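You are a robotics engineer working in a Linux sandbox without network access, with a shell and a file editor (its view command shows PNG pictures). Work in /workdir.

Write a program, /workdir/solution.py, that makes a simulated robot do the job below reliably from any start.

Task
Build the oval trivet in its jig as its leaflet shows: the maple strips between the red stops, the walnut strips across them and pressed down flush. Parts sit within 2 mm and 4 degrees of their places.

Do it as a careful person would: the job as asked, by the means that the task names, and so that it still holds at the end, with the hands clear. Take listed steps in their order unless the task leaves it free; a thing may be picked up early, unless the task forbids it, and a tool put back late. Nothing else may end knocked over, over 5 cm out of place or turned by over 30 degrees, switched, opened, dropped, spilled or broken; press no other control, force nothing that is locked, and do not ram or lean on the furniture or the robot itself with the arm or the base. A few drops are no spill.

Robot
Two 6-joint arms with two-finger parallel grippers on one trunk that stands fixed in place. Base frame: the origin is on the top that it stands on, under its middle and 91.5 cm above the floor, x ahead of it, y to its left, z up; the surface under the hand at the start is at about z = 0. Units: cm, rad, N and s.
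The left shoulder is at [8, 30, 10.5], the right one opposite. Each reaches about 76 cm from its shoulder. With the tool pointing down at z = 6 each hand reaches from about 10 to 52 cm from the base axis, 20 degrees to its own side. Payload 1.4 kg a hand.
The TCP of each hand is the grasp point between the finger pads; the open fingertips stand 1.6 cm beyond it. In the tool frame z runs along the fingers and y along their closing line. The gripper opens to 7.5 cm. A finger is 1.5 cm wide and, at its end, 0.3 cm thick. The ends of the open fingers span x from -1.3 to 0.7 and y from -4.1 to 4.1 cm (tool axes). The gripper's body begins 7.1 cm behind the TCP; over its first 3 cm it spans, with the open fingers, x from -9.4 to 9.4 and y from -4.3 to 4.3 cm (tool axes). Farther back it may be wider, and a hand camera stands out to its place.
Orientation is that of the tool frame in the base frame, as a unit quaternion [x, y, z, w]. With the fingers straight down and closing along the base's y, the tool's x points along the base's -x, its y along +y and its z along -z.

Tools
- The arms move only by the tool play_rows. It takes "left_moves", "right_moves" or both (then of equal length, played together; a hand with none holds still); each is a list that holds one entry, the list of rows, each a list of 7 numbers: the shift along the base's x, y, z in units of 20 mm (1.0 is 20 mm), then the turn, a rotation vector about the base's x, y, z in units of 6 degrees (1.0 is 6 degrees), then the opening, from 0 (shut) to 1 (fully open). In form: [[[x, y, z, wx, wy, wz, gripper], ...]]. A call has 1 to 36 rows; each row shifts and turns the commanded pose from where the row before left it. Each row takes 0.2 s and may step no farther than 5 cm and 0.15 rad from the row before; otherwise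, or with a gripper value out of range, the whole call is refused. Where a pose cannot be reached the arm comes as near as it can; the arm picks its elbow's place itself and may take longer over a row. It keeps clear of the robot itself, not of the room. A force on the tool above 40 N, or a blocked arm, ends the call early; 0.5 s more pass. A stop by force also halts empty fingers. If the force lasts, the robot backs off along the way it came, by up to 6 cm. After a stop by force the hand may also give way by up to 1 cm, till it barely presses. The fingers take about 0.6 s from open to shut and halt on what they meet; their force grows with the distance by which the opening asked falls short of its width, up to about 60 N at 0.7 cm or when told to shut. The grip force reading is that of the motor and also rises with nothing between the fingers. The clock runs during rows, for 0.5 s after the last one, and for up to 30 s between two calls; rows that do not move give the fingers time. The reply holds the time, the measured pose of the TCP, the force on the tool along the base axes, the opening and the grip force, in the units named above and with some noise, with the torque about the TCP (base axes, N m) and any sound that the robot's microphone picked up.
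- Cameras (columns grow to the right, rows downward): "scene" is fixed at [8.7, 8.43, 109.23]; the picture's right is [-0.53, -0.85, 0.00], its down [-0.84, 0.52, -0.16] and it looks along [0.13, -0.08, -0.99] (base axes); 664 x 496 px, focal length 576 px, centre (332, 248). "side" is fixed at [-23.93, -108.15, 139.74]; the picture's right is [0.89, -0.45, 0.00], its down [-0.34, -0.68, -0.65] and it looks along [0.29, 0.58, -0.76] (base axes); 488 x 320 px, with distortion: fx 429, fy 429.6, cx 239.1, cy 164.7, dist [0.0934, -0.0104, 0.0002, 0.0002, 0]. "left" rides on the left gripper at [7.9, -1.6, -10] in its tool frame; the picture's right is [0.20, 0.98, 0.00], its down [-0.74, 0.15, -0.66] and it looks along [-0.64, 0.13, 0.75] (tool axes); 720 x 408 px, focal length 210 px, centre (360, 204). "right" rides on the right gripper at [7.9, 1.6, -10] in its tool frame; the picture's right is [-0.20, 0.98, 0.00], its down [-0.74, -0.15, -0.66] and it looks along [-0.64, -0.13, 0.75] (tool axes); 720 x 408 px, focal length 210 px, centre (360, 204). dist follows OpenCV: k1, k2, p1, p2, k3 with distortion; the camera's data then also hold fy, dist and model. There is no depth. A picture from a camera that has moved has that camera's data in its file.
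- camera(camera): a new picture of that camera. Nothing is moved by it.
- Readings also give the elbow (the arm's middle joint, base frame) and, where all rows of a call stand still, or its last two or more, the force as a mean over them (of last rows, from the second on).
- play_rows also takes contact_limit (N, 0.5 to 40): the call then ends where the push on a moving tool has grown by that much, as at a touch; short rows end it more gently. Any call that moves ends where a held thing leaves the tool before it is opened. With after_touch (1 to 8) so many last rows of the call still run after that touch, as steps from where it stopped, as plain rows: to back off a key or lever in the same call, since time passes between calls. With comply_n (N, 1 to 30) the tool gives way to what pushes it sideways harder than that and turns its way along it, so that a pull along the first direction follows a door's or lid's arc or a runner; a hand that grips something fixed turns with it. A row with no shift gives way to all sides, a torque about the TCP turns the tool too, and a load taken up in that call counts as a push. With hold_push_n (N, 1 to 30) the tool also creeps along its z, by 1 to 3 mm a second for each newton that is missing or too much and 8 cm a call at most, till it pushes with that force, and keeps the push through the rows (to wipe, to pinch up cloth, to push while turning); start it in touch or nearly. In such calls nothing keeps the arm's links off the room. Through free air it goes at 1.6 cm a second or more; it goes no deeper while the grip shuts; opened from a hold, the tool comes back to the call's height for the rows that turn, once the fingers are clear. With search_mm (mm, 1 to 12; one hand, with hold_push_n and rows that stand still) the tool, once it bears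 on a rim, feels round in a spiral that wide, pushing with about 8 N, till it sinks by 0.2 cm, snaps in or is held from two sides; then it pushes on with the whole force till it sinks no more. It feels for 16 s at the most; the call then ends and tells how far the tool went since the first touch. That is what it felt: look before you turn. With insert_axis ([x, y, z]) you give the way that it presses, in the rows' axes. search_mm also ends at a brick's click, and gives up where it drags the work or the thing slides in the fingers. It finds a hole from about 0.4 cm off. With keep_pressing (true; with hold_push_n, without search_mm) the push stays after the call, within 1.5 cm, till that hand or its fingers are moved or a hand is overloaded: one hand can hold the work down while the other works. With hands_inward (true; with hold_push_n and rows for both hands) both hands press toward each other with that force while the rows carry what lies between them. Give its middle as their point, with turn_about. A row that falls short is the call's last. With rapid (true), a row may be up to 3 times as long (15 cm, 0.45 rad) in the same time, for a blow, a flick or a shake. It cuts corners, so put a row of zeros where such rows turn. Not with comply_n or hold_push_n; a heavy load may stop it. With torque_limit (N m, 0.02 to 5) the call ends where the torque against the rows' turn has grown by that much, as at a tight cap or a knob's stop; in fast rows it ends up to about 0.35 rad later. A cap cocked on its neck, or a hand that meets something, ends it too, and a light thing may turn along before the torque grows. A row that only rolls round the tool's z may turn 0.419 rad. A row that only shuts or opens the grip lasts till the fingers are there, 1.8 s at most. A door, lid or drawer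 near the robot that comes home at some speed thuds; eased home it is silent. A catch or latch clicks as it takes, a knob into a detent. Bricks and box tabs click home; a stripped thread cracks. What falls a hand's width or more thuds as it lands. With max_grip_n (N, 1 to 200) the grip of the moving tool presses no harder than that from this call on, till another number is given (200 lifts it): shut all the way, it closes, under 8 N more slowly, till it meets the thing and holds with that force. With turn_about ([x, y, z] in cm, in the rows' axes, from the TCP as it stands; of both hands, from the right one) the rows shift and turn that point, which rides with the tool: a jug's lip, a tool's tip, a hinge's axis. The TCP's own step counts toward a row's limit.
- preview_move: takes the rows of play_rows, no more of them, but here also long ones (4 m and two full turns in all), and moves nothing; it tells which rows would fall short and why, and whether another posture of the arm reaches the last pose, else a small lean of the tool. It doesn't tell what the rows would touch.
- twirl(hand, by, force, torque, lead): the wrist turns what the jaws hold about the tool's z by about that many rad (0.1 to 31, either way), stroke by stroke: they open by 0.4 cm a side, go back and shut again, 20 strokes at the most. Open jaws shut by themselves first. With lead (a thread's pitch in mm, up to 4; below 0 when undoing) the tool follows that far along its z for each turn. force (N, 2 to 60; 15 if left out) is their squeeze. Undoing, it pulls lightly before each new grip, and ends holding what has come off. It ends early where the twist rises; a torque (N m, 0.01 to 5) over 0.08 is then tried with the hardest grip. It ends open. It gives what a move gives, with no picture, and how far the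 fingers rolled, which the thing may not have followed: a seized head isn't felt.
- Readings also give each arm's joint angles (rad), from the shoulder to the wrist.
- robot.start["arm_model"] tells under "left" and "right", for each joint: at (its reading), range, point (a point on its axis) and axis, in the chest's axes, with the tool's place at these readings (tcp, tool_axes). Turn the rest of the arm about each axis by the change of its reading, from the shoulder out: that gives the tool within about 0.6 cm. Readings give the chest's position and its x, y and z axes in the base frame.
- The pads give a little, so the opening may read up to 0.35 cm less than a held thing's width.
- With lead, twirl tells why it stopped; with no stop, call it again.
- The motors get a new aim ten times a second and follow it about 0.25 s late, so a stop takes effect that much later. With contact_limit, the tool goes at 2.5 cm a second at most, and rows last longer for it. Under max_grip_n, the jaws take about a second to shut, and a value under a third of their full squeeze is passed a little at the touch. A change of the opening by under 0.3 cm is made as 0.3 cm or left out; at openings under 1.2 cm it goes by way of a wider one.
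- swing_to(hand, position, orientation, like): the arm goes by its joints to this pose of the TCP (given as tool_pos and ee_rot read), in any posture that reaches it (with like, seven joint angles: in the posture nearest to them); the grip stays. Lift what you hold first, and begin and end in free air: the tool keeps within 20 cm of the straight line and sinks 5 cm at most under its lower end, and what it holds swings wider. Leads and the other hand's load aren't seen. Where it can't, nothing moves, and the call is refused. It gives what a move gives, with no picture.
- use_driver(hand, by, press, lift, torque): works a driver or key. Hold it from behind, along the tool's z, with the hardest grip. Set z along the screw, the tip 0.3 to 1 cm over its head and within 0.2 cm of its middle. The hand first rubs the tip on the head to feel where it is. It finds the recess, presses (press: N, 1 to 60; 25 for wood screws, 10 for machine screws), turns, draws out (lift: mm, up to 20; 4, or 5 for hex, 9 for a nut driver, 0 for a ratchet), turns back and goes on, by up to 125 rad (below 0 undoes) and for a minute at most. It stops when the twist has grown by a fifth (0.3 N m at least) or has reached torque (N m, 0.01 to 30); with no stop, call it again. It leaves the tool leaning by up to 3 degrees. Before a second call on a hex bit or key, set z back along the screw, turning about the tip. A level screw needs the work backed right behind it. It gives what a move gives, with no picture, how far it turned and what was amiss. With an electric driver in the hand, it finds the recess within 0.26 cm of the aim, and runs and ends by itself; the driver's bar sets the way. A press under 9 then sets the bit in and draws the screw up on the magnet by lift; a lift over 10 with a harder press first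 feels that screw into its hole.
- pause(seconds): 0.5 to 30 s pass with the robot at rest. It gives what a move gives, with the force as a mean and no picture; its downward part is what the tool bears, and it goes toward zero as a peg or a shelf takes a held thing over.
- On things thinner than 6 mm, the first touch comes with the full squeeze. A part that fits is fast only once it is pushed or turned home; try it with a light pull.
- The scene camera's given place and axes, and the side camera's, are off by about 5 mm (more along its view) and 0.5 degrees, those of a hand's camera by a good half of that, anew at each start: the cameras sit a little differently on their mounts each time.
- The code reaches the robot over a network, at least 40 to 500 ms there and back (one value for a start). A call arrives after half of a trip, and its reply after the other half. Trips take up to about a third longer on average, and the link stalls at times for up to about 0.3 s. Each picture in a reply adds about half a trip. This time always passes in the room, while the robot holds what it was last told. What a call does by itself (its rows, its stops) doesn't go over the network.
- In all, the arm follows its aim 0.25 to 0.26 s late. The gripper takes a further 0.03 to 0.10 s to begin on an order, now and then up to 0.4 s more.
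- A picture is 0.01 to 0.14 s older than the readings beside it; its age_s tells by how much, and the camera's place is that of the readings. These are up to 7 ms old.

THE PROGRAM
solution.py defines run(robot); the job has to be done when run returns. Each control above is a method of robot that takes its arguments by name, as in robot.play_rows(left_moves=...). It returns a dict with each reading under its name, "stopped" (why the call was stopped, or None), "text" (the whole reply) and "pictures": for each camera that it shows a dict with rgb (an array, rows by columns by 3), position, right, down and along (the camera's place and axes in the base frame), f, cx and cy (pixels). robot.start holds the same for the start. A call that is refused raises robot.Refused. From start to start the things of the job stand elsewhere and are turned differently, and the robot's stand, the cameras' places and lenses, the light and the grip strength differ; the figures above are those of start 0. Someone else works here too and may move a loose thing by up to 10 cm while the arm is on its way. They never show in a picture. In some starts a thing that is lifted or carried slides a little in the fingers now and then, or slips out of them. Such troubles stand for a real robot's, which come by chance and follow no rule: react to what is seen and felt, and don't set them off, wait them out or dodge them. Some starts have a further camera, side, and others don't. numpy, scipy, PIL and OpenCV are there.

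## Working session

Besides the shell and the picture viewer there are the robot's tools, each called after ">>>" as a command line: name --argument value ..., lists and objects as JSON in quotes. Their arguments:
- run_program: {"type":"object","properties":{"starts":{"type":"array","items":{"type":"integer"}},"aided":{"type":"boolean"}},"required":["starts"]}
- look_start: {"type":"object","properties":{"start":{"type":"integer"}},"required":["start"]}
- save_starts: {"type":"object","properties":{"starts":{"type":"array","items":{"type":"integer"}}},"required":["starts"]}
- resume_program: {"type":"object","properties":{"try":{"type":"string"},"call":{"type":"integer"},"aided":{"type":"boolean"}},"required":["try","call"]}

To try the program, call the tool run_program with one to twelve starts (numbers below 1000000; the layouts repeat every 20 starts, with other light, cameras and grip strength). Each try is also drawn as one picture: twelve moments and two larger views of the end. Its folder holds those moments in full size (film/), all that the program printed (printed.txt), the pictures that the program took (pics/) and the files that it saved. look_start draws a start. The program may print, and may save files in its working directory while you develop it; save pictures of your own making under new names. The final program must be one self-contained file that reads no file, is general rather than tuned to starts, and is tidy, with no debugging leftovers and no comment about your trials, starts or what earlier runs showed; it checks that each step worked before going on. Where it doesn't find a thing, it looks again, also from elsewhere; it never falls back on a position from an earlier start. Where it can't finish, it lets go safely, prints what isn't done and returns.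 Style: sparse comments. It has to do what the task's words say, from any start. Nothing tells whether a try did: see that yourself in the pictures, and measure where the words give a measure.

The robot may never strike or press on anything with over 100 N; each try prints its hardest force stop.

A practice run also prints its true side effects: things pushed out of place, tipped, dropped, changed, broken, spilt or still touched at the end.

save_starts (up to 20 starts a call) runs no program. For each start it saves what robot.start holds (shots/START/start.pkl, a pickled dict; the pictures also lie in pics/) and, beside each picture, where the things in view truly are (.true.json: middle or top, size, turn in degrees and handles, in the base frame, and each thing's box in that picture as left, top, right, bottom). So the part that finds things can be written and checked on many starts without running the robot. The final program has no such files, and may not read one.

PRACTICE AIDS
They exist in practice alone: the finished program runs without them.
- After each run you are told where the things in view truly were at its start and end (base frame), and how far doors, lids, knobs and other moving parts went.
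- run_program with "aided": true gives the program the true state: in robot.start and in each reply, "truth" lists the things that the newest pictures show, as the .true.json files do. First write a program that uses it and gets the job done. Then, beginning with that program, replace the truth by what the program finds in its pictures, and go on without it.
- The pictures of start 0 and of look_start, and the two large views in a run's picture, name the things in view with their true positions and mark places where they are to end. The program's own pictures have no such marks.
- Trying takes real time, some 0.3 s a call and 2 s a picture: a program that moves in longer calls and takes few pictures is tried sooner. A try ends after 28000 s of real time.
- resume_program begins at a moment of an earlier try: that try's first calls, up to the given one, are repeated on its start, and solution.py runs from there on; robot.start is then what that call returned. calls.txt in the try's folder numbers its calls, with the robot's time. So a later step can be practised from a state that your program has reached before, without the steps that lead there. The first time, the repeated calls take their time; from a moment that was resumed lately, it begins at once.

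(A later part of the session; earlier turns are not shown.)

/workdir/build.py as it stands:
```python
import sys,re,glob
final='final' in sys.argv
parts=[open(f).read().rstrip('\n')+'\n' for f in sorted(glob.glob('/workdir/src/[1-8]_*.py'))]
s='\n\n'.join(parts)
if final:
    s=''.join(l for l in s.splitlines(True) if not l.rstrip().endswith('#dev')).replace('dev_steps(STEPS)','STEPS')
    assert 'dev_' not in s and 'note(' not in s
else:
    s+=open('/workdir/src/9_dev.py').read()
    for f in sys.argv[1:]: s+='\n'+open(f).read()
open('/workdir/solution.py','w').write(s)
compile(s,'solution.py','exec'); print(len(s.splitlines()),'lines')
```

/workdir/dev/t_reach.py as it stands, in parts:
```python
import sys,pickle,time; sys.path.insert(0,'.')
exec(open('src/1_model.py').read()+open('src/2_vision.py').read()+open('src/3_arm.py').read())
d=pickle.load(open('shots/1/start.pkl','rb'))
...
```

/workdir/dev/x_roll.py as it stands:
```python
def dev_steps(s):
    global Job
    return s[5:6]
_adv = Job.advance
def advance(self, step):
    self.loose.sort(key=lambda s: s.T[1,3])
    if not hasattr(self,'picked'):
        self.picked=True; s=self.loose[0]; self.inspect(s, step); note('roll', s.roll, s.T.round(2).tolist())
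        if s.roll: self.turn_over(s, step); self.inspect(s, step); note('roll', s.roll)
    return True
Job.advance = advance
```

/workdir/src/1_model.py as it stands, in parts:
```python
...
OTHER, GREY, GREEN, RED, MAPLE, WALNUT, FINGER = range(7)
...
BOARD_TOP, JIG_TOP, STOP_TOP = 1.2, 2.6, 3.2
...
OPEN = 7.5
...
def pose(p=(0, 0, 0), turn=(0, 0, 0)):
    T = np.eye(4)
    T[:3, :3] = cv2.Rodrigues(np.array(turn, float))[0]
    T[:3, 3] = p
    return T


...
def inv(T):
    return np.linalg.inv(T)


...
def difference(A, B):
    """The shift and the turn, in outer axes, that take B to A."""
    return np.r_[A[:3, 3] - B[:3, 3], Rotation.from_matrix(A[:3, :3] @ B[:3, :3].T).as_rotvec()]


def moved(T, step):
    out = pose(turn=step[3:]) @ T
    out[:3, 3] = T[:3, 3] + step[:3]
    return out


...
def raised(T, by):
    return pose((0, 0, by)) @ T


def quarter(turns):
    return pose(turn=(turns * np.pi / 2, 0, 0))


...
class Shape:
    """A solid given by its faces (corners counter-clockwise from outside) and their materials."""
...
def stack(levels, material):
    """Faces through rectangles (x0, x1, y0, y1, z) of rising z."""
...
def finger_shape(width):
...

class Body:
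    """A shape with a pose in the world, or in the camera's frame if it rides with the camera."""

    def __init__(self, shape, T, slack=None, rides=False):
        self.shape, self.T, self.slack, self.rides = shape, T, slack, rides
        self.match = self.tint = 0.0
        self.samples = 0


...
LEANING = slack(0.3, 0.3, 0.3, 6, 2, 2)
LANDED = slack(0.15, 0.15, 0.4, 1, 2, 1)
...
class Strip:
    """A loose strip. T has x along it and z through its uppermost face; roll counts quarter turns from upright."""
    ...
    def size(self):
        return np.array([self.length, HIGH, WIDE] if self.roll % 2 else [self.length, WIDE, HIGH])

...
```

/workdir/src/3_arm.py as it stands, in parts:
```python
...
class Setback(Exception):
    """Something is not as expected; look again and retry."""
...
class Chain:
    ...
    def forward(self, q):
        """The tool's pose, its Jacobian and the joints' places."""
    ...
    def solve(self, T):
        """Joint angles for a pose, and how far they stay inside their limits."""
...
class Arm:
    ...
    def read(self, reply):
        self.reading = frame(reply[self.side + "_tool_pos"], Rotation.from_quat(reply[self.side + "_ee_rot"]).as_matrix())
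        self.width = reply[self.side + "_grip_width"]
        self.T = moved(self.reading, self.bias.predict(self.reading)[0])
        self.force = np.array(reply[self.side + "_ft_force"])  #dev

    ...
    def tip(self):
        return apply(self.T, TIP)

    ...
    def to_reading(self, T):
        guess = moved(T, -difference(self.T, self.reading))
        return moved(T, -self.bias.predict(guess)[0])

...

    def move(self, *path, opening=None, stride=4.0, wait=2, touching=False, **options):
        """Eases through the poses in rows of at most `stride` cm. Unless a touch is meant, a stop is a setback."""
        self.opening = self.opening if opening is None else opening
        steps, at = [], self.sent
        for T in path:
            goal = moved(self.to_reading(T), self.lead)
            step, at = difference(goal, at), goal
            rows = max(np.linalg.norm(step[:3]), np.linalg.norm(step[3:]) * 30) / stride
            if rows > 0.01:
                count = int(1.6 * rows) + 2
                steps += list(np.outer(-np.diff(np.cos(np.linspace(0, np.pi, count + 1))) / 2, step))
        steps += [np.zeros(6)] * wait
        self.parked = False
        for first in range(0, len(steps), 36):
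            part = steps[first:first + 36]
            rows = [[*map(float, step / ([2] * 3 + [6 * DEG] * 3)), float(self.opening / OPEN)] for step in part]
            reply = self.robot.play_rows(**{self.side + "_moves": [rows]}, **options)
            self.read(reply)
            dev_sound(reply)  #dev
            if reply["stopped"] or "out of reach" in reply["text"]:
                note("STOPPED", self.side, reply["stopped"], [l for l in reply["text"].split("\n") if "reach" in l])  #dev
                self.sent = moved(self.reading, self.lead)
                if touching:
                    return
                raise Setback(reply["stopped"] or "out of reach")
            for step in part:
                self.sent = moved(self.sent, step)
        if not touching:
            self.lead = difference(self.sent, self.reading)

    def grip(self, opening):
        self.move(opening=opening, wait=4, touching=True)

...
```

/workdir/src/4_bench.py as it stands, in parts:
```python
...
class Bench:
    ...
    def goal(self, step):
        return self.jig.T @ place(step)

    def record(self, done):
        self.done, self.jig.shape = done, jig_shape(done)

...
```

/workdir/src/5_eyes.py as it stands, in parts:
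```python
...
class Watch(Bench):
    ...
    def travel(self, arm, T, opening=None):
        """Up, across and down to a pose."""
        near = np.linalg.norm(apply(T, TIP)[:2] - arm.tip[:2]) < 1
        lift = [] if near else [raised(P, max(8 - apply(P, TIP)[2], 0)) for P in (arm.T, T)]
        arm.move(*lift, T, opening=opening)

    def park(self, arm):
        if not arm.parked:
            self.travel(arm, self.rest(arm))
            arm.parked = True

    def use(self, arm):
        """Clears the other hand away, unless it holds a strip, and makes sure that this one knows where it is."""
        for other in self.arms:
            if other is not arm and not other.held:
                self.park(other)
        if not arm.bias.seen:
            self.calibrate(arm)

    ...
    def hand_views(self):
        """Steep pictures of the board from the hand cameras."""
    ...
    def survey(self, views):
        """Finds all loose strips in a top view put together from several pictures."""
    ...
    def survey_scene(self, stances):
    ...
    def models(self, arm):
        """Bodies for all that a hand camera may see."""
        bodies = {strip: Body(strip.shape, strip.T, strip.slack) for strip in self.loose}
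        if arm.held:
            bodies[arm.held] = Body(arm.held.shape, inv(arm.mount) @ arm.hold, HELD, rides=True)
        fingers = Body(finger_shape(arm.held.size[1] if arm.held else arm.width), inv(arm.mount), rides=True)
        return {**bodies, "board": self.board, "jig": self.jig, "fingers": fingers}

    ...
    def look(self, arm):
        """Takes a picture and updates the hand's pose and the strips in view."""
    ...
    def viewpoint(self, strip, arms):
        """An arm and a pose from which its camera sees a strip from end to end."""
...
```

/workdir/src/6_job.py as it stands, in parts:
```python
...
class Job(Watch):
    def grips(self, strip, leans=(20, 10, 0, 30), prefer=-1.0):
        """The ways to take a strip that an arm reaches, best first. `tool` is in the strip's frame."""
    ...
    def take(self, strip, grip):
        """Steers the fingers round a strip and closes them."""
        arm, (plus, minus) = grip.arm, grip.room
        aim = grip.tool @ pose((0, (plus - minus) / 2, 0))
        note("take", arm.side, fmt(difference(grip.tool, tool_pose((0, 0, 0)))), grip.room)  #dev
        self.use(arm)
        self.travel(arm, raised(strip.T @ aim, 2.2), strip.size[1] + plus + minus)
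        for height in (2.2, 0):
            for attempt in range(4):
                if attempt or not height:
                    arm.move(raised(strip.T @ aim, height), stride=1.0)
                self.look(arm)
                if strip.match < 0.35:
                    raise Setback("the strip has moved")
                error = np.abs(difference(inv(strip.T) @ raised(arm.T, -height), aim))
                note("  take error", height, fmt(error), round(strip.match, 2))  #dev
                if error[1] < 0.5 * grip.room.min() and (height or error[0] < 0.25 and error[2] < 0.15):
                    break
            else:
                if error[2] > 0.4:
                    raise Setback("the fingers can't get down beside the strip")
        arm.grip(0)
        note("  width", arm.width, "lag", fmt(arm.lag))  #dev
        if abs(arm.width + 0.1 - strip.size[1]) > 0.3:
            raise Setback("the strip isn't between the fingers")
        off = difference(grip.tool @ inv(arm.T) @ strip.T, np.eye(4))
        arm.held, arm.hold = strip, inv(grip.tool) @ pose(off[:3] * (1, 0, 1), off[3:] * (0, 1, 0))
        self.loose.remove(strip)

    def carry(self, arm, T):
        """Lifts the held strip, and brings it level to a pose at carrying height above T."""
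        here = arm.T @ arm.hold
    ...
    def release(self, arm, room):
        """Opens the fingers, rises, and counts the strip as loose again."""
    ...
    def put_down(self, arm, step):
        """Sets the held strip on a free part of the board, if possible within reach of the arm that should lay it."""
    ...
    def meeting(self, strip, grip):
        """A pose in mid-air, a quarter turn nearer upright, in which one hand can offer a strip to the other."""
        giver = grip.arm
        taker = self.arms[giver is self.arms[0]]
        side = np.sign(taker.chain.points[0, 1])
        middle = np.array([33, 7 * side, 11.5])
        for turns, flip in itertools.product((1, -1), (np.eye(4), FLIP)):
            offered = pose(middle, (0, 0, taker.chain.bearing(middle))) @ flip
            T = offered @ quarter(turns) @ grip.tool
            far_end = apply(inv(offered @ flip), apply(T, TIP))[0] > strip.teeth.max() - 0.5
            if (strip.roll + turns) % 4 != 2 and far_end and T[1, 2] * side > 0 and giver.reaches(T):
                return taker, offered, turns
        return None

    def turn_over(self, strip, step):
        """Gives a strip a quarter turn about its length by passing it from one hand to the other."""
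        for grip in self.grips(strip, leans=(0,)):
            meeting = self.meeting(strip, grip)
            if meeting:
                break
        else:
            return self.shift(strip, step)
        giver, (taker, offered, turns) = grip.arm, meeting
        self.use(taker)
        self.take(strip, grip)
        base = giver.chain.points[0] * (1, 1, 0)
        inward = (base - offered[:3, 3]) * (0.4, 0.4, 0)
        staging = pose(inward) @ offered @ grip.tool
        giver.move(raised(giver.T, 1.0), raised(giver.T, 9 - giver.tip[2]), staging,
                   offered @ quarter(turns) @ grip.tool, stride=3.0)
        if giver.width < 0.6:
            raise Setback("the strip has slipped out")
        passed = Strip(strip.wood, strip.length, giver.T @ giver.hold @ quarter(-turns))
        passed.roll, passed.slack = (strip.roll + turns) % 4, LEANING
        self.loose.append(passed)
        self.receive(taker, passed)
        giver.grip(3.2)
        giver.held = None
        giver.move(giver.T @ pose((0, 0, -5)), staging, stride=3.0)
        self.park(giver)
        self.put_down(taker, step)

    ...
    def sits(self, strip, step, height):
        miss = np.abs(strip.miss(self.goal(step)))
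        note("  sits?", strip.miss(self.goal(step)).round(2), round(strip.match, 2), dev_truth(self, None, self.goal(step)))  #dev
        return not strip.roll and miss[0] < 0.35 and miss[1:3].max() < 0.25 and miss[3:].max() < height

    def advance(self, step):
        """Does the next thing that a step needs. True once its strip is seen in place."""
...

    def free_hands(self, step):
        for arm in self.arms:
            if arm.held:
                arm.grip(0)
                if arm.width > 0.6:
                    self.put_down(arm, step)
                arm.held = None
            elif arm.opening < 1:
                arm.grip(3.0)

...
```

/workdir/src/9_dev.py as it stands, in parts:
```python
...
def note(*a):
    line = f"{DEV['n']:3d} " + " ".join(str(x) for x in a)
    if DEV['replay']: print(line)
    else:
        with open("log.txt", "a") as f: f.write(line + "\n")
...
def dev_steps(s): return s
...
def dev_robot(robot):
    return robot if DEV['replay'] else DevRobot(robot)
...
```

```bash
cd /workdir && python3 - <<'E'
import re
p='src/3_arm.py'; s=open(p).read()
old=s[s.index("    def move(self, *path"):s.index("        steps += [np.zeros(6)] * wait")]
new='''    def leg(self, A, B, stride):
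        """Steps of at most `stride` cm that ease from A to B: straight, or by the joints where the hand turns far."""
        whole = difference(B, A)
        if np.linalg.norm(whole[3:]) > 0.8:
            a, b = self.chain.solve(A)[0], self.chain.solve(B)[0]
        count = 2
        while True:
            shares = (1 - np.cos(np.linspace(0, np.pi, count + 1)[1:-1])) / 2
            poses = [moved(A, share * whole) for share in shares]
            if np.linalg.norm(whole[3:]) > 0.8:
                swung = [self.chain.forward(a + share * (b - a))[0] for share in shares]
                poses = [raised(T, max(P[2, 3] - T[2, 3], 0)) for P, T in zip(poses, swung)]
            steps = np.array(list(map(difference, poses + [B], [A] + poses)))
            longest = np.linalg.norm(steps.reshape(-1, 2, 3) * [[1], [30]], axis=2).max() / stride
            if longest <= 1:
                return list(steps) if longest > 0.003 else []
            count = int(count * longest) + 1

    def move(self, *path, opening=None, stride=4.0, wait=2, touching=False):
        """Moves through the poses. Unless a touch is meant, a stop is a setback."""
        self.opening = self.opening if opening is None else opening
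        goals = [moved(self.to_reading(T), self.lead) for T in path]
        steps = [step for A, B in zip([self.sent] + goals, goals) for step in self.leg(A, B, stride)]
'''
s=s.replace(old,new).replace('[rows]}, **options)','[rows]})')
open(p,'w').write(s)
p='src/6_job.py'; s=open(p).read()
s=s.replace("middle = np.array([33, 7 * side, 11.5])","middle = np.array([34, 7 * side, 14])")
s=s.replace("self.grips(strip, leans=(0,))","self.grips(strip, leans=(0, 10, 20))")
old=s[s.index("        base = giver.chain.points[0] * (1, 1, 0)"):s.index("        if giver.width < 0.6:")]
new='''        T = offered @ quarter(turns) @ grip.tool
        giver.move(raised(giver.T, 1.0), raised(giver.T, 9 - giver.tip[2]), T, stride=3.0)
'''
s=s.replace(old,new).replace("giver.move(giver.T @ pose((0, 0, -5)), staging, stride=3.0)","giver.move(giver.T @ pose((0, 0, -5)), stride=2.0)")
open(p,'w').write(s)
E
python3 build.py dev/x_roll.py
```

```text
1411 lines
```

>>> run_program --starts '[1]' --aided true

```text
start 1: the program ran to its end; ended at 131 s after 51 calls; force stops 0; side effects: none; picture: runs/009_start1/film.png
truly, at the start (base frame, cm): short notched maple strip middle [23.8, 21.0, 2.1], turned 0.0 degrees; medium notched maple strip middle [31.0, 29.8, 2.1], turned 0.0 degrees; long notched maple strip middle [31.0, 12.2, 2.1], turned 0.0 degrees; medium notched maple strip middle [32.0, 16.6, 2.1], turned 0.0 degrees; short notched maple strip middle [36.0, 25.4, 2.1], turned 0.0 degrees; short notched walnut strip middle [23.5, -31.0, 2.1], turned 0.0 degrees; medium notched walnut strip middle [29.0, -22.2, 2.1], turned 0.0 degrees; long notched walnut strip middle [31.1, -45.0, 0.6], turned 178.0 degrees; long notched walnut strip middle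 [32.5, -26.6, 2.1], turned 0.0 degrees; medium notched walnut strip middle [34.0, -35.4, 2.1], turned 0.0 degrees; short notched walnut strip middle [38.0, -31.0, 2.1], turned 0.0 degrees; trivet leaflet middle [58.1, -25.0, 13.3], turned -90.0 degrees; featherboard leaflet middle [58.1, 19.0, 13.3], turned -90.0 degrees; grey kit board middle [31.0, -5.0, 0.6], turned -90.0 degrees; trivet jig middle [27.5, -5.0, 2.2], turned -90.0 degrees; ear defenders middle [53.0, -56.6, 4.1], turned -90.0 degrees
truly, at the end (base frame, cm): short notched maple strip middle [23.8, 21.0, 2.1], turned 0.0 degrees; medium notched maple strip middle [31.0, 29.8, 2.1], turned 0.0 degrees; long notched maple strip middle [31.0, 12.2, 2.1], turned 0.0 degrees; medium notched maple strip middle [32.0, 16.6, 2.1], turned 0.0 degrees; short notched maple strip middle [36.0, 25.4, 2.1], turned 0.0 degrees; short notched walnut strip middle [23.5, -31.0, 2.1], turned 0.0 degrees; medium notched walnut strip middle [29.0, -22.2, 2.1], turned 0.0 degrees; long notched walnut strip middle [41.6, -9.4, 2.1], turned -91.0 degrees; long notched walnut strip middle [32.5, -26.6, 2.1], turned 0.0 degrees; medium notched walnut strip middle [34.0, -35.4, 2.1], turned 0.0 degrees; short notched walnut strip middle [38.0, -31.0, 2.1], turned 0.0 degrees; trivet jig middle [27.5, -5.0, 2.2], turned -90.0 degrees; grey kit board middle [31.0, -5.0, 0.6], turned -90.0 degrees; trivet leaflet middle [58.1, -25.0, 13.3], turned -90.0 degrees; featherboard leaflet middle [58.1, 19.0, 13.3], turned -90.0 degrees; ear defenders middle [53.0, -56.6, 4.1], turned -90.0 degrees
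```

```bash
cd /workdir && cat runs/009_start1/log.txt | cut -c1-220
```

```text
  0 STEP (5, 20.0, 0.5)
  4 survey kit [27.71 -5.02] 0 21.2:[ 3.5 34.8  2.1]@0 21.2:[ 4.5 21.5  2.1]@0 23.8:[ 3.8 17.3  2.1]@0 14.2:[ 8.5 30.3  2.1]@0 14.2:[-3.5 26.   2.1]@0 20.0:[  5.  -21.5   2.1]@0 20.0:[  3.7 -39.8   0.9]@-1 17.2:[  1.5 -1
  7 fingers right [0.91, 0.91, 0.91, 0.91, 0.91] [-0.26 -0.17 0.08 | -0.2 -0.1 0.0] True
  7     look r [0.48 -0.06 -0.24 | -0.5 0.3 -1.2] sd 2.26 10:0.80/178 20:0.86/204 17:0.88/176 23:0.81/96 21:0.86/67 14:0.92/84 21:0.75/71 board:0.72/199 jig:0.86/354 fingers:0.92/111
  9     look r [0.59 0.35 0.41 | 0.0 0.4 0.0] sd 1.19 0.68 20:0.34/207 17:0.84/150 10:0.84/125 10:0.85/105 20:0.82/244 17:0.78/205 board:0.45/129 jig:0.51/108 fingers:0.58/117
  9   rolls 0.35/204/0.92/169=-0.69 0.75/199/0.94/96=0.00 0.22/209/0.93/161=-0.79 0.55/198/0.90/133=-0.37
  9 roll 1 [[1.0, 0.02, -0.0, 31.32], [-0.02, 1.0, 0.0, -45.05], [0.0, -0.0, 1.0, 0.6], [0.0, 0.0, 0.0, 1.0]]
 12 fingers left [0.79, 0.79, 0.79, 0.79, 0.8] [-0.13 -0.16 0.05 | 0.2 -0.1 -0.1] True
 12     look l [0.24 -0.25 -0.44 | 0.4 -0.4 -1.1] sd 2.39 10:0.96/62 17:0.84/73 23:0.66/209 21:0.91/175 board:0.77/217 jig:0.74/307 fingers:0.87/120
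 12 take right [-5.20 0.00 -0.15 | 0.0 0.0 0.0] [0.25 1.  ]
 15     look r [0.02 -0.05 -0.14 | 0.5 -0.3 -0.4] sd 0.24 0.74 20:0.70/184 17:0.82/202 10:0.80/205 10:0.75/113 20:0.73/279 17:0.76/129 fingers:0.70/119
 15   take error 2.2 [0.01 0.01 0.01 | 0.4 0.4 0.3] 0.7
 17     look r [0.05 -0.08 -0.12 | 0.1 -0.1 0.1] sd 0.18 0.67 20:0.70/179 17:0.70/190 10:0.65/177 10:0.51/77 20:0.74/162 board:0.56/74 fingers:0.62/118
 17   take error 0 [0.06 0.14 0.32 | 0.4 0.3 0.0] 0.7
 19     look r [-0.00 -0.00 -0.04 | 0.1 -0.0 -0.0] sd 0.14 0.7 20:0.71/179 17:0.71/193 10:0.72/181 10:0.53/80 20:0.77/170 fingers:0.62/119
 19   take error 0 [0.14 0.01 0.09 | 0.0 0.1 0.2] 0.71
 20   width 1.7 lag [0.03 0.03 -0.01 | 0.0 0.0 0.0]
 24     look l [-0.11 0.13 0.10 | -0.4 -0.1 -0.0] sd 0.49 0.55 0.55 0.56 17:0.69/83 10:0.05/64 20:0.20/107 17:0.10/110 23:0.79/115 21:0.84/89 14:0.88/112 21:0.85/79 20:0.69/163 board:0.47/229 jig:0.49/213 fingers:0.61/11
 24   offered 0.63 0.88 [0.16 -0.06 -0.39 | -1.0 0.7 -0.0]
 24 take left [2.41 -0.00 -0.22 | 31.3 -0.0 177.3] [1. 1.]
 26     look l [0.09 0.06 0.03 | -0.1 0.2 0.0] sd 0.22 0.46 0.5 0.51 17:0.09/85 10:0.14/77 20:0.15/113 17:0.23/126 21:0.82/110 14:0.94/113 21:0.89/72 20:0.66/184 board:0.48/253 jig:0.54/255 fingers:0.62/107
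 26   take error 2.2 [0.03 0.34 0.79 | 4.3 1.6 0.1] 0.66
 28     look l [0.03 0.03 0.02 | 0.0 0.1 -0.1] sd 0.19 0.41 0.41 0.41 17:0.02/93 10:0.02/88 10:0.03/62 20:0.07/118 17:0.14/137 21:0.80/141 14:0.93/121 21:0.84/67 20:0.36/307 board:0.36/182 jig:0.51/335 fingers:0.58/107
 28   take error 0 [0.17 0.16 0.05 | 0.1 0.0 0.6] 0.36
 29   width 1.07 lag [-0.16 -0.14 -0.03 | -0.3 0.3 -0.3]
 32 put down at [41.8 -9.   2.1] 90
 34     look l [0.15 0.01 0.02 | 0.3 0.3 0.2] sd 0.85 0.8 10:0.85/64 20:0.92/92 17:0.91/153 H20:0.56/190 board:0.85/198 jig:0.64/283 fingers:0.35/114 hold [-0.04 -0.09 0.68 | -0.3 -0.9 -0.1]
 36     look l [0.03 0.13 -0.06 | 0.1 0.1 0.1] sd 0.41 0.73 20:0.93/66 17:0.87/153 H20:0.50/192 board:0.73/151 jig:0.62/371 fingers:0.36/112 hold [0.03 -0.02 -0.06 | 0.2 0.9 -0.3]
 43     look r [-0.06 0.03 0.05 | 0.1 0.0 0.1] sd 0.21 0.82 17:0.88/150 10:0.84/139 10:0.87/111 20:0.82/263 17:0.80/196 20:0.91/125 board:0.81/128 jig:0.54/94 fingers:0.71/119
 43   rolls 0.00/156/0.00/57=-0.01 0.01/185/0.00/57=-0.01 0.01/199/0.00/58=-0.01 0.02/182/0.00/57=0.00
 43 SETBACK the strip is not where it was seen
 49 survey kit [27.69 -4.81] 0 21.2:[ 3.7 34.6  2.1]@-0 21.2:[ 4.6 21.3  2.1]@-0 23.8:[ 3.6 17.1  2.1]@-0 14.2:[ 8.6 30.1  2.1]@-0 14.2:[-3.4 25.8  2.1]@-0 20.0:[  5.1 -21.7   2.1]@-0 17.2:[  1.6 -17.2   2.1]@-0 20.0:[14
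 51 cpu 23
```

View /workdir/runs/009_start1/film.png

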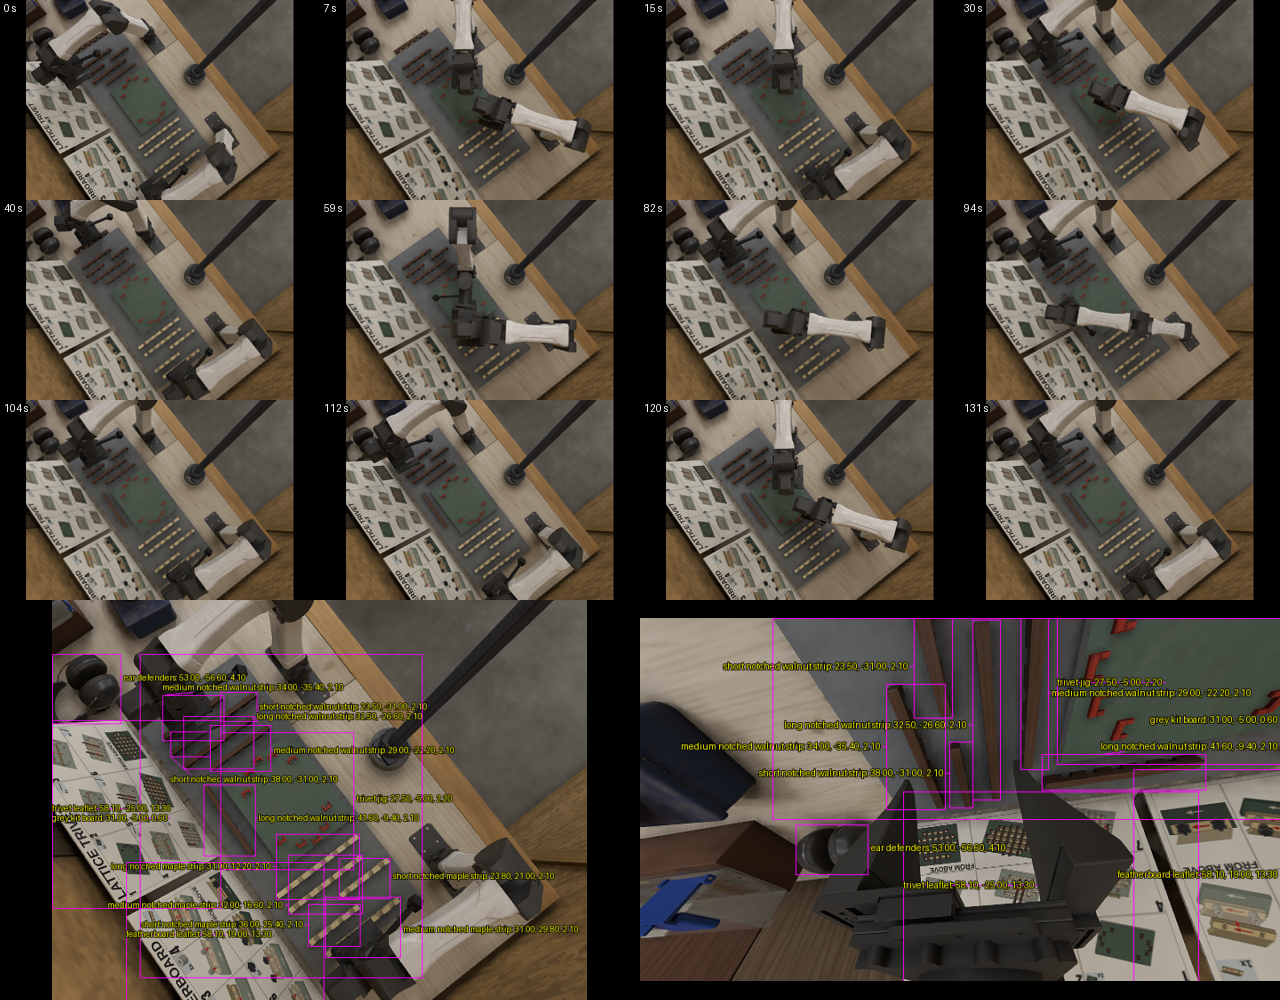

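```bash
cd /workdir && cat view/ov.py; ls runs/009_start1/ov; python3 view/ov.py 009 24 26 28 34
```

```text
import sys,glob; sys.path.insert(0,'/workdir')
from view.mont import mont
import cv2
d=sys.argv[1]; d=glob.glob(f'/workdir/runs/{int(d):03d}_*')[0] if d.isdigit() else d
ims=[]
for n in sys.argv[2:]:
    f=sorted(glob.glob(f'{d}/ov/{int(n):03d}_*'))[0]; im=cv2.imread(f); ims.append(im[:, 130:950] if f.endswith('jpg') else im)
mont(ims,'/workdir/view/r.png',2,1,1)
004_plan.png
007_right.jpg
009_right.jpg
009_x.jpg
012_left.jpg
015_right.jpg
017_right.jpg
019_right.jpg
024_left.jpg
024_x.jpg
026_left.jpg
028_left.jpg
034_left.jpg
036_left.jpg
043_right.jpg
043_x.jpg
049_plan.png
```

View /workdir/view/r.png

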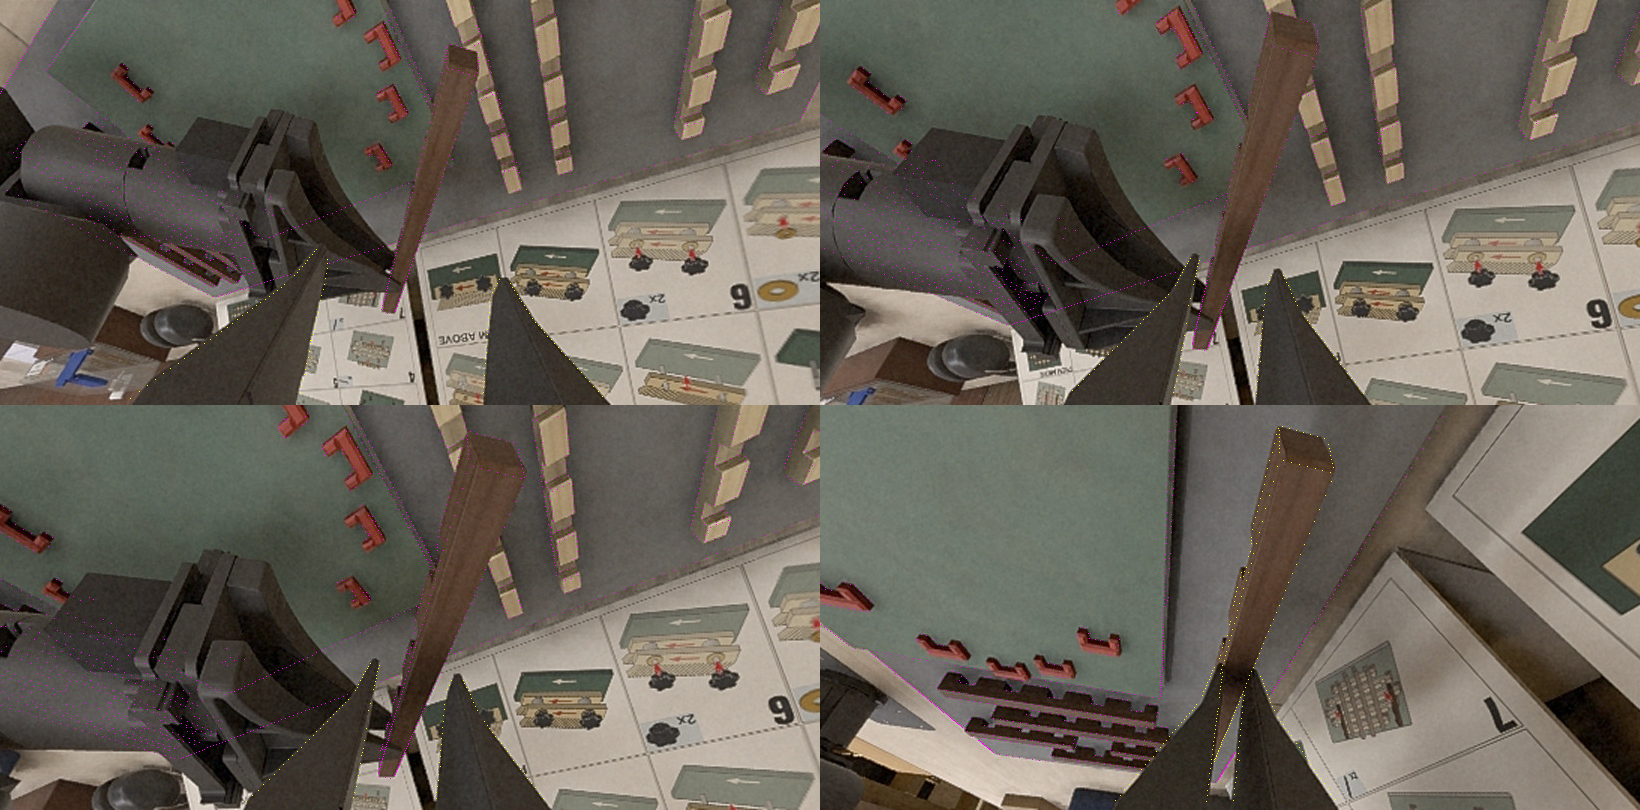

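```bash
cd /workdir && python3 - <<'E'
p='src/1_model.py'; s=open(p).read()
s=s.replace('''class Body:
    """A shape with a pose''','''HAND = Shape(stack([(-8, 8, -5, 5, -30), (-9, 9, -4.3, 4.3, -7), (-3, 0.5, -1.5, 1.5, -1.5)], FINGER))


class Body:
    """A shape with a pose''')
open(p,'w').write(s)
p='src/5_eyes.py'; s=open(p).read()
s=s.replace('''        fingers = Body(finger_shape(arm.held.size[1]''','''        for other in self.arms:
            if other is not arm and other.held:
                bodies["other hand"] = Body(HAND, inv(arm.T @ arm.mount) @ other.T, rides=True)
        fingers = Body(finger_shape(arm.held.size[1]''')
open(p,'w').write(s)
p='src/3_arm.py'; s=open(p).read()
s=s.replace('''            reply = self.robot.play_rows(**{self.side + "_moves": [rows]})
''','''            try:
                reply = self.robot.play_rows(**{self.side + "_moves": [rows]})
            except self.robot.Refused as refusal:
                raise Setback(f"a move was refused: {refusal}")
''')
open(p,'w').write(s)
p='src/6_job.py'; s=open(p).read()
s=s[:s.index("    def free_hands(self, step):")]+'''    def audit(self, wood):
        """Looks over the laid strips of one wood; any that no longer sits in its place counts as loose again."""
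        steps = [step for step in self.done if step[0] == wood]
        strips = [Strip(*step[:2], self.goal(step)) for step in steps]
        arm, T = self.viewpoint(strips[0], self.arms[::1 if wood == MAPLE else -1])
        self.use(arm)
        self.travel(arm, T, OPEN)
        self.record([step for step in self.done if step[0] != wood])
        for strip in strips:
            strip.slack = LANDED
        self.loose += strips
        self.look(arm)
        for strip, step in zip(strips, steps):
            if self.sits(strip, step, 0.25) and strip.match > 0.45:
                self.accept(strip, step)

    def free_hands(self, step):
        for arm in self.arms:
            if arm.held:
                arm.grip(0)
                if arm.width > 0.6:
                    self.put_down(arm, step)
                arm.held = None
            elif arm.opening < 1:
                arm.grip(3.0)

    def recover(self, step, count):
        """Empties the hands and finds everything anew, from other viewpoints each time."""
        self.free_hands(step)
        if count % 3 == 0 and count and self.scene is not None:
            self.survey(list(self.hand_views()))
        else:
            self.survey_scene([(None, 55), (-5, 55), (25, -5, 65)][count % 3])

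    def build(self):
        """Works through the leaflet, and checks each layer before going on."""
        setbacks, unsure, checked = 0, True, []
        for wood in (MAPLE, WALNUT):
            layer = [step for step in dev_steps(STEPS) if step[0] == wood]
            turns = collections.Counter()
            while wood not in checked:
                step = next((step for step in layer if step not in self.done), None)
                turns[step] += 1
                if turns[step] > 14:
                    raise Unfinished
                try:
                    if unsure:
                        self.recover(step or layer[0], setbacks)
                        unsure = False
                    note("STEP", step)  #dev
                    if step is None:
                        self.audit(wood)
                        checked += [wood] * all(step in self.done for step in layer)
                    elif self.advance(step):
                        setbacks = 0
                except Setback as problem:
                    note("SETBACK", problem)  #dev
                    print("Looking again:", problem)
                    setbacks, unsure = setbacks + 1, True

    def withdraw(self):
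        """Sets down whatever is still held, and takes both hands out of the way."""
        for arm in self.arms:
            try:
                if arm.held:
                    arm.move(raised(arm.T, BOARD_TOP + 1 - arm.tip[2]), stride=0.5, touching=True)
                    self.release(arm, LEANING)
                self.park(arm)
            except Setback as problem:
                print(f"The {arm.side} hand can't withdraw: {problem}")


def run(robot):
    robot = dev_robot(robot)  #dev
    job = Job(robot)
    try:
        job.build()
    except Unfinished:
        missing = [f"{length} cm {'maple' if wood == MAPLE else 'walnut'} in row {row:+g}"
                   for wood, length, row in STEPS if (wood, length, row) not in job.done]
        print("Not done:", ", ".join(missing) or "the last check of the trivet")
    job.withdraw()
'''
s=s.replace('''        self.loose.remove(strip)
        self.record(self.done + [step])
        return True
''','''        self.accept(strip, step)
        return True

    def accept(self, strip, step):
        self.loose.remove(strip)
        self.record(self.done + [step])
''')
open(p,'w').write(s)
E
python3 build.py
```

```text
1451 lines
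```

>>> run_program --starts '[0,11,12]' --aided true

```text
start 0: the program did not end by itself; ended at 258 s after 110 calls; force stops 0; side effects: trivet low2 is still touched; picture: runs/010_start0/film.png
truly, at the start (base frame, cm): short notched maple strip middle [23.8, 21.0, 2.1], turned 0.0 degrees; medium notched maple strip middle [31.7, 31.7, 2.1], turned 168.0 degrees; long notched maple strip middle [31.0, 12.2, 2.1], turned 0.0 degrees; medium notched maple strip middle [32.0, 16.6, 2.1], turned 0.0 degrees; short notched maple strip middle [36.0, 25.4, 2.1], turned 0.0 degrees; short notched walnut strip middle [23.5, -31.0, 2.1], turned 0.0 degrees; medium notched walnut strip middle [29.0, -22.2, 2.1], turned 0.0 degrees; long notched walnut strip middle [31.0, -39.8, 2.1], turned 0.0 degrees; long notched walnut strip middle [32.5, -26.6, 2.1], turned 0.0 degrees; medium notched walnut strip middle [34.0, -35.4, 2.1], turned 0.0 degrees; short notched walnut strip middle [38.0, -31.0, 2.1], turned 0.0 degrees; trivet leaflet middle [58.1, -25.0, 13.3], turned -90.0 degrees; featherboard leaflet middle [58.1, 19.0, 13.3], turned -90.0 degrees; grey kit board middle [31.0, -5.0, 0.6], turned -90.0 degrees; trivet jig middle [27.5, -5.0, 2.2], turned -90.0 degrees; ear defenders middle [53.0, -56.6, 4.1], turned -90.0 degrees
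truly, at the end (base frame, cm): short notched maple strip middle [23.8, 21.0, 2.1], turned 0.0 degrees; medium notched maple strip middle [31.7, 31.7, 2.1], turned 168.0 degrees; long notched maple strip middle [36.8, -10.9, 13.7], turned -150.0 degrees; medium notched maple strip middle [32.0, 16.6, 2.1], turned 0.0 degrees; short notched maple strip middle [36.0, 25.4, 2.1], turned 0.0 degrees; short notched walnut strip middle [23.5, -31.0, 2.1], turned 0.0 degrees; medium notched walnut strip middle [29.0, -22.2, 2.1], turned 0.0 degrees; long notched walnut strip middle [31.0, -39.8, 2.1], turned 0.0 degrees; long notched walnut strip middle [32.5, -26.6, 2.1], turned 0.0 degrees; medium notched walnut strip middle [34.0, -35.4, 2.1], turned 0.0 degrees; short notched walnut strip middle [38.0, -31.0, 2.1], turned 0.0 degrees; grey kit board middle [31.0, -5.0, 0.6], turned -90.0 degrees; trivet jig middle [27.5, -5.0, 2.2], turned -90.0 degrees; trivet leaflet middle [58.1, -25.0, 13.3], turned -90.0 degrees; featherboard leaflet middle [58.1, 19.0, 13.3], turned -90.0 degrees
Looking again: stopped in row 14 (left hand): the held thing left the tool; the commanded pose is now the measured one
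Looking again: stopped in row 7 (left hand): the held thing left the tool; the commanded pose is now the measured one
Looking again: out of reach
Looking again: stopped in row 11 (left hand): the held thing left the tool; the commanded pose is now the measured one
Looking again: the strip has moved
Looking again: out of reach

start 11: the program ran to its end; ended at 1325 s after 788 calls; force stops 1, the hardest at 42 N; side effects: none; picture: runs/010_start11/film.png
truly, at the start (base frame, cm): short notched maple strip middle [23.8, 21.0, 2.1], turned 0.0 degrees; medium notched maple strip middle [31.0, 29.8, 2.1], turned 0.0 degrees; long notched maple strip middle [31.0, 12.2, 2.1], turned 0.0 degrees; medium notched maple strip middle [32.0, 16.6, 2.1], turned 0.0 degrees; short notched maple strip middle [36.0, 25.4, 2.1], turned 0.0 degrees; short notched walnut strip middle [23.5, -31.0, 2.1], turned 0.0 degrees; medium notched walnut strip middle [29.0, -22.2, 2.1], turned 0.0 degrees; long notched walnut strip middle [31.5, -44.4, 1.9], turned -29.0 degrees; long notched walnut strip middle [32.5, -26.6, 2.1], turned 0.0 degrees; medium notched walnut strip middle [34.0, -35.4, 2.1], turned 0.0 degrees; short notched walnut strip middle [38.0, -31.0, 2.1], turned 0.0 degrees; trivet leaflet middle [58.4, -27.0, 13.3], turned -91.0 degrees; featherboard leaflet middle [58.1, 19.0, 13.3], turned -90.0 degrees; grey kit board middle [31.0, -5.0, 0.6], turned -90.0 degrees; trivet jig middle [27.5, -5.0, 2.2], turned -90.0 degrees; ear defenders middle [53.0, -56.6, 4.1], turned -90.0 degrees
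truly, at the end (base frame, cm): short notched maple strip middle [34.3, -4.9, 3.5], turned -90.0 degrees; medium notched maple strip middle [24.2, -5.0, 3.5], turned -90.0 degrees; long notched maple strip middle [27.6, -4.9, 3.5], turned -90.0 degrees; medium notched maple strip middle [31.0, -4.9, 3.5], turned -90.0 degrees; short notched maple strip middle [20.7, -5.0, 3.5], turned -90.0 degrees; short notched walnut strip middle [27.6, 3.6, 3.5], turned 0.0 degrees; medium notched walnut strip middle [27.6, 0.2, 3.5], turned 0.0 degrees; long notched walnut strip middle [27.6, -6.6, 3.5], turned 0.0 degrees; long notched walnut strip middle [27.6, -3.2, 3.5], turned 0.0 degrees; medium notched walnut strip middle [27.6, -10.0, 3.5], turned 0.0 degrees; short notched walnut strip middle [27.6, -13.4, 3.5], turned 0.0 degrees; trivet jig middle [27.5, -5.0, 2.2], turned -90.0 degrees; grey kit board middle [31.0, -5.0, 0.6], turned -90.0 degrees; trivet leaflet middle [58.4, -27.0, 13.3], turned -91.0 degrees; featherboard leaflet middle [58.1, 19.0, 13.3], turned -90.0 degrees; ear defenders middle [53.0, -56.6, 4.1], turned -90.0 degrees
Looking again: the strip won't go in
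Looking again: the strip won't go in
Looking again: out of reach
Looking again: out of reach
Looking again: the strip won't go in
Looking again: the strip won't go in
Looking again: out of reach

start 12: the program ran to its end; ended at 898 s after 525 calls; force stops 0; side effects: none; picture: runs/010_start12/film.png
truly, at the start (base frame, cm): short notched maple strip middle [28.8, 26.0, 2.1], turned 0.0 degrees; medium notched maple strip middle [36.0, 34.8, 2.1], turned 0.0 degrees; long notched maple strip middle [36.0, 17.2, 2.1], turned 0.0 degrees; medium notched maple strip middle [37.0, 21.6, 2.1], turned 0.0 degrees; short notched maple strip middle [41.0, 30.4, 2.1], turned 0.0 degrees; short notched walnut strip middle [28.5, -26.0, 2.1], turned 0.0 degrees; medium notched walnut strip middle [34.0, -17.2, 2.1], turned 0.0 degrees; long notched walnut strip middle [34.4, -39.9, 0.6], turned 178.0 degrees; long notched walnut strip middle [37.5, -21.6, 2.1], turned 0.0 degrees; medium notched walnut strip middle [39.0, -30.4, 2.1], turned 0.0 degrees; short notched walnut strip middle [43.0, -26.0, 2.1], turned 0.0 degrees; featherboard leaflet middle [63.1, 24.0, 13.3], turned -90.0 degrees; trivet leaflet middle [63.0, -20.9, 13.3], turned -90.0 degrees; ear defenders middle [58.0, -51.6, 4.1], turned -90.0 degrees; grey kit board middle [36.0, 0.0, 0.6], turned -90.0 degrees; trivet jig middle [32.5, 0.0, 2.2], turned -90.0 degrees
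truly, at the end (base frame, cm): short notched maple strip middle [39.3, 0.0, 3.5], turned -90.0 degrees; medium notched maple strip middle [29.1, -0.1, 3.5], turned -90.0 degrees; long notched maple strip middle [32.5, 0.0, 3.5], turned -90.0 degrees; medium notched maple strip middle [35.9, -0.1, 3.5], turned -90.0 degrees; short notched maple strip middle [25.7, 0.0, 3.5], turned -90.0 degrees; short notched walnut strip middle [28.5, -26.0, 2.1], turned 0.0 degrees; medium notched walnut strip middle [34.0, -17.2, 2.1], turned 0.0 degrees; long notched walnut strip middle [34.4, -39.9, 0.6], turned 178.0 degrees; long notched walnut strip middle [37.5, -21.6, 2.1], turned 0.0 degrees; medium notched walnut strip middle [39.0, -30.4, 2.1], turned 0.0 degrees; short notched walnut strip middle [43.0, -26.0, 2.1], turned 0.0 degrees; trivet jig middle [32.5, 0.0, 2.2], turned -90.0 degrees; grey kit board middle [36.0, 0.0, 0.6], turned -90.0 degrees; featherboard leaflet middle [63.1, 24.0, 13.3], turned -90.0 degrees; ear defenders middle [58.0, -51.6, 4.1], turned -90.0 degrees; steel bench weight middle [32.0, -64.1, 10.1], turned -90.0 degrees
Looking again: the strip won't go in
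Looking again: the strip won't go in
Looking again: out of reach
Looking again: the strip won't go in
Looking again: the strip won't go in
Not done: 14.2 cm maple in row +2, 20.0 cm walnut in row +0.5, 20.0 cm walnut in row -0.5, 17.2 cm walnut in row +1.5, 17.2 cm walnut in row -1.5, 10.6 cm walnut in row +2.5, 10.6 cm walnut in row -2.5
```

```bash
cd /workdir; grep -v "look [lr]" runs/010_start0/log.txt | cut -c1-200 | head -90; tail -5 runs/010_start0/log.txt | cut -c1-200; tail -3 runs/010_start0/calls.txt | cut -c1-200
```

```text
  4 survey kit [27.46 -5.01] 0 23.8:[ 3.5 17.3  2.1]@0 21.2:[ 4.5 21.5  2.1]@0 21.2:[ 4.2 36.8  2.1]@-12 14.2:[ 8.3 30.3  2.1]@0 14.2:[-3.7 26.   2.1]@0 20.0:[  5.  -21.5   2.1]@0 20.0:[  3.1 -34.7   
  4 STEP (4, 23.8, 0)
  7 fingers left [0.77, 0.75, 0.77, 0.74, 0.76] [0.20 0.01 -0.25 | 0.0 0.0 -0.1] True
  9   rolls 0.72/172/0.93/133=0.00 0.32/195/0.71/399=-0.95 0.79/153/0.91/186=-0.10 0.44/177/0.75/334=-0.74
  9   sits? [ 17.21   8.44 -15.36  -1.4   -1.4 ] 0.72 TRUE [ 3.5 17.2 -1.4] yaw 0.0 tilt 0
  9 take left [-0.61 0.00 -0.42 | 0.0 -20.0 0.0] [1. 1.]
 11   take error 2.2 [0.08 0.30 0.34 | 0.5 0.7 0.3] 0.8
 13   take error 0 [0.01 0.05 0.18 | 0.3 0.1 0.3] 0.84
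 15   take error 0 [0.07 0.09 0.03 | 0.2 0.2 0.2] 0.85
 16   width 1.1 lag [0.01 0.00 -0.02 | -0.1 -0.1 -0.0]
 17 STOPPED left stopped in row 14 (left hand): the held thing left the tool; the commanded pose is now the measured one []
 17 SETBACK stopped in row 14 (left hand): the held thing left the tool; the commanded pose is now the measured one
 24 survey kit [27.49 -4.99] 0 23.8:[ 3.8 16.3  2.1]@-13 21.2:[ 4.4 21.5  2.1]@0 21.2:[ 4.  36.8  2.1]@-12 14.2:[ 8.1 30.3  2.1]@0 14.2:[-3.6 26.   2.1]@0 20.0:[  5.1 -21.5   2.1]@0 20.0:[  3.4 -34.7 
 24 STEP (4, 23.8, 0)
 27   rolls 0.34/168/0.86/350=-1.00 0.64/186/0.88/344=-0.69 0.50/150/0.87/359=-0.85 0.86/174/0.93/133=0.00
 30 fingers right [0.82, 0.82, 0.81, 0.77, 0.83] [0.03 0.08 -0.23 | 0.0 -0.0 0.0] True
 30 take left [-6.90 0.00 -0.15 | 0.0 0.0 0.0] [0.55 1.  ]
 33   take error 2.2 [0.18 0.03 0.01 | 0.2 0.2 0.4] 0.83
 35   take error 0 [0.06 0.05 0.00 | 0.1 0.1 0.1] 0.74
 36   width 1.69 lag [-0.01 -0.02 0.05 | -0.1 -0.1 -0.0]
 37 STOPPED left stopped in row 7 (left hand): the held thing left the tool; the commanded pose is now the measured one []
 37 SETBACK stopped in row 7 (left hand): the held thing left the tool; the commanded pose is now the measured one
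 46 STOPPED right None ['right hand out of reach, approached as far as the arm can: row 12 (row 12: the arm would meet the other arm; short by 2.0 cm and 0.087 rad)']
 46 SETBACK out of reach
 73 survey kit [27.52 -4.88] 0 23.8:[ 3.4 16.3  2.1]@-13 21.2:[ 4.1 36.3  2.1]@-10 21.2:[ 4.5 21.6  2.1]@0 14.2:[ 8.5 30.4  2.1]@0 14.2:[-3.8 25.9  2.1]@0 20.0:[  4.8 -21.6   2.1]@0 20.0:[  3.3 -34.9 
 73 STEP (4, 23.8, 0)
 76   rolls 0.37/165/0.89/325=-0.96 0.53/178/0.89/324=-0.80 0.47/147/0.90/343=-0.89 0.84/186/0.93/122=0.00
 77 take left [-6.90 0.00 -0.15 | 0.0 0.0 0.0] [0.6 1. ]
 79   take error 2.2 [0.17 0.06 0.20 | 0.1 0.2 0.1] 0.85
 81   take error 0 [0.02 0.00 0.02 | 0.1 0.2 0.0] 0.79
 82   width 1.69 lag [0.03 -0.05 0.04 | 0.0 0.0 0.0]
 83 STOPPED left stopped in row 11 (left hand): the held thing left the tool; the commanded pose is now the measured one []
 83 SETBACK stopped in row 11 (left hand): the held thing left the tool; the commanded pose is now the measured one
 90 survey kit [27.51 -4.95] 0 23.8:[ 3.  15.8  2.1]@-15 21.2:[ 4.5 21.4  2.1]@0 21.2:[ 4.1 36.7  2.1]@-12 14.2:[ 8.2 30.2  2.1]@0 14.2:[-3.5 25.9  2.1]@0 20.0:[  5.  -21.6   2.1]@0 20.0:[  3.5 -34.8 
 90 STEP (4, 23.8, 0)
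 93   rolls 0.35/175/0.85/367=-0.97 0.62/187/0.88/349=-0.67 0.51/171/0.88/362=-0.80 0.85/191/0.93/143=0.00
 94 take left [-6.90 0.00 -0.15 | 0.0 0.0 0.0] [0.7 1. ]
 96   take error 2.2 [0.09 0.05 0.11 | 0.0 0.1 0.2] 0.83
 98   take error 0 [0.09 0.07 0.08 | 0.0 0.3 0.1] 0.78
 99   width 1.69 lag [0.00 0.01 0.02 | 0.0 0.2 -0.0]
103   offered 0.73 0.93 [-0.52 -0.27 1.11 | -1.4 2.0 -0.0]
103 take right [2.41 -0.00 -0.22 | 31.3 -0.0 177.3] [1. 1.]
105   take error 2.2 [0.29 0.28 0.32 | 2.5 1.2 1.0] 0.59
107 SETBACK the strip has moved
108 put down at [29.5 11.   1.8] 0
109 STOPPED left None ['left hand out of reach, approached as far as the arm can: row 8 (row 8: the arm would meet the other arm; short by 0.7 cm and 0.017 rad)']
109 SETBACK out of reach
110 put down at [29.5 11.   1.8] 0
107 SETBACK the strip has moved
108 put down at [29.5 11.   1.8] 0
109 STOPPED left None ['left hand out of reach, approached as far as the arm can: row 8 (row 8: the arm would meet the other arm; short by 0.7 cm and 0.017 rad)']
109 SETBACK out of reach
110 put down at [29.5 11.   1.8] 0
108 251.9 s play_rows
109 256.1 s play_rows
110 257.6 s play_rows
```

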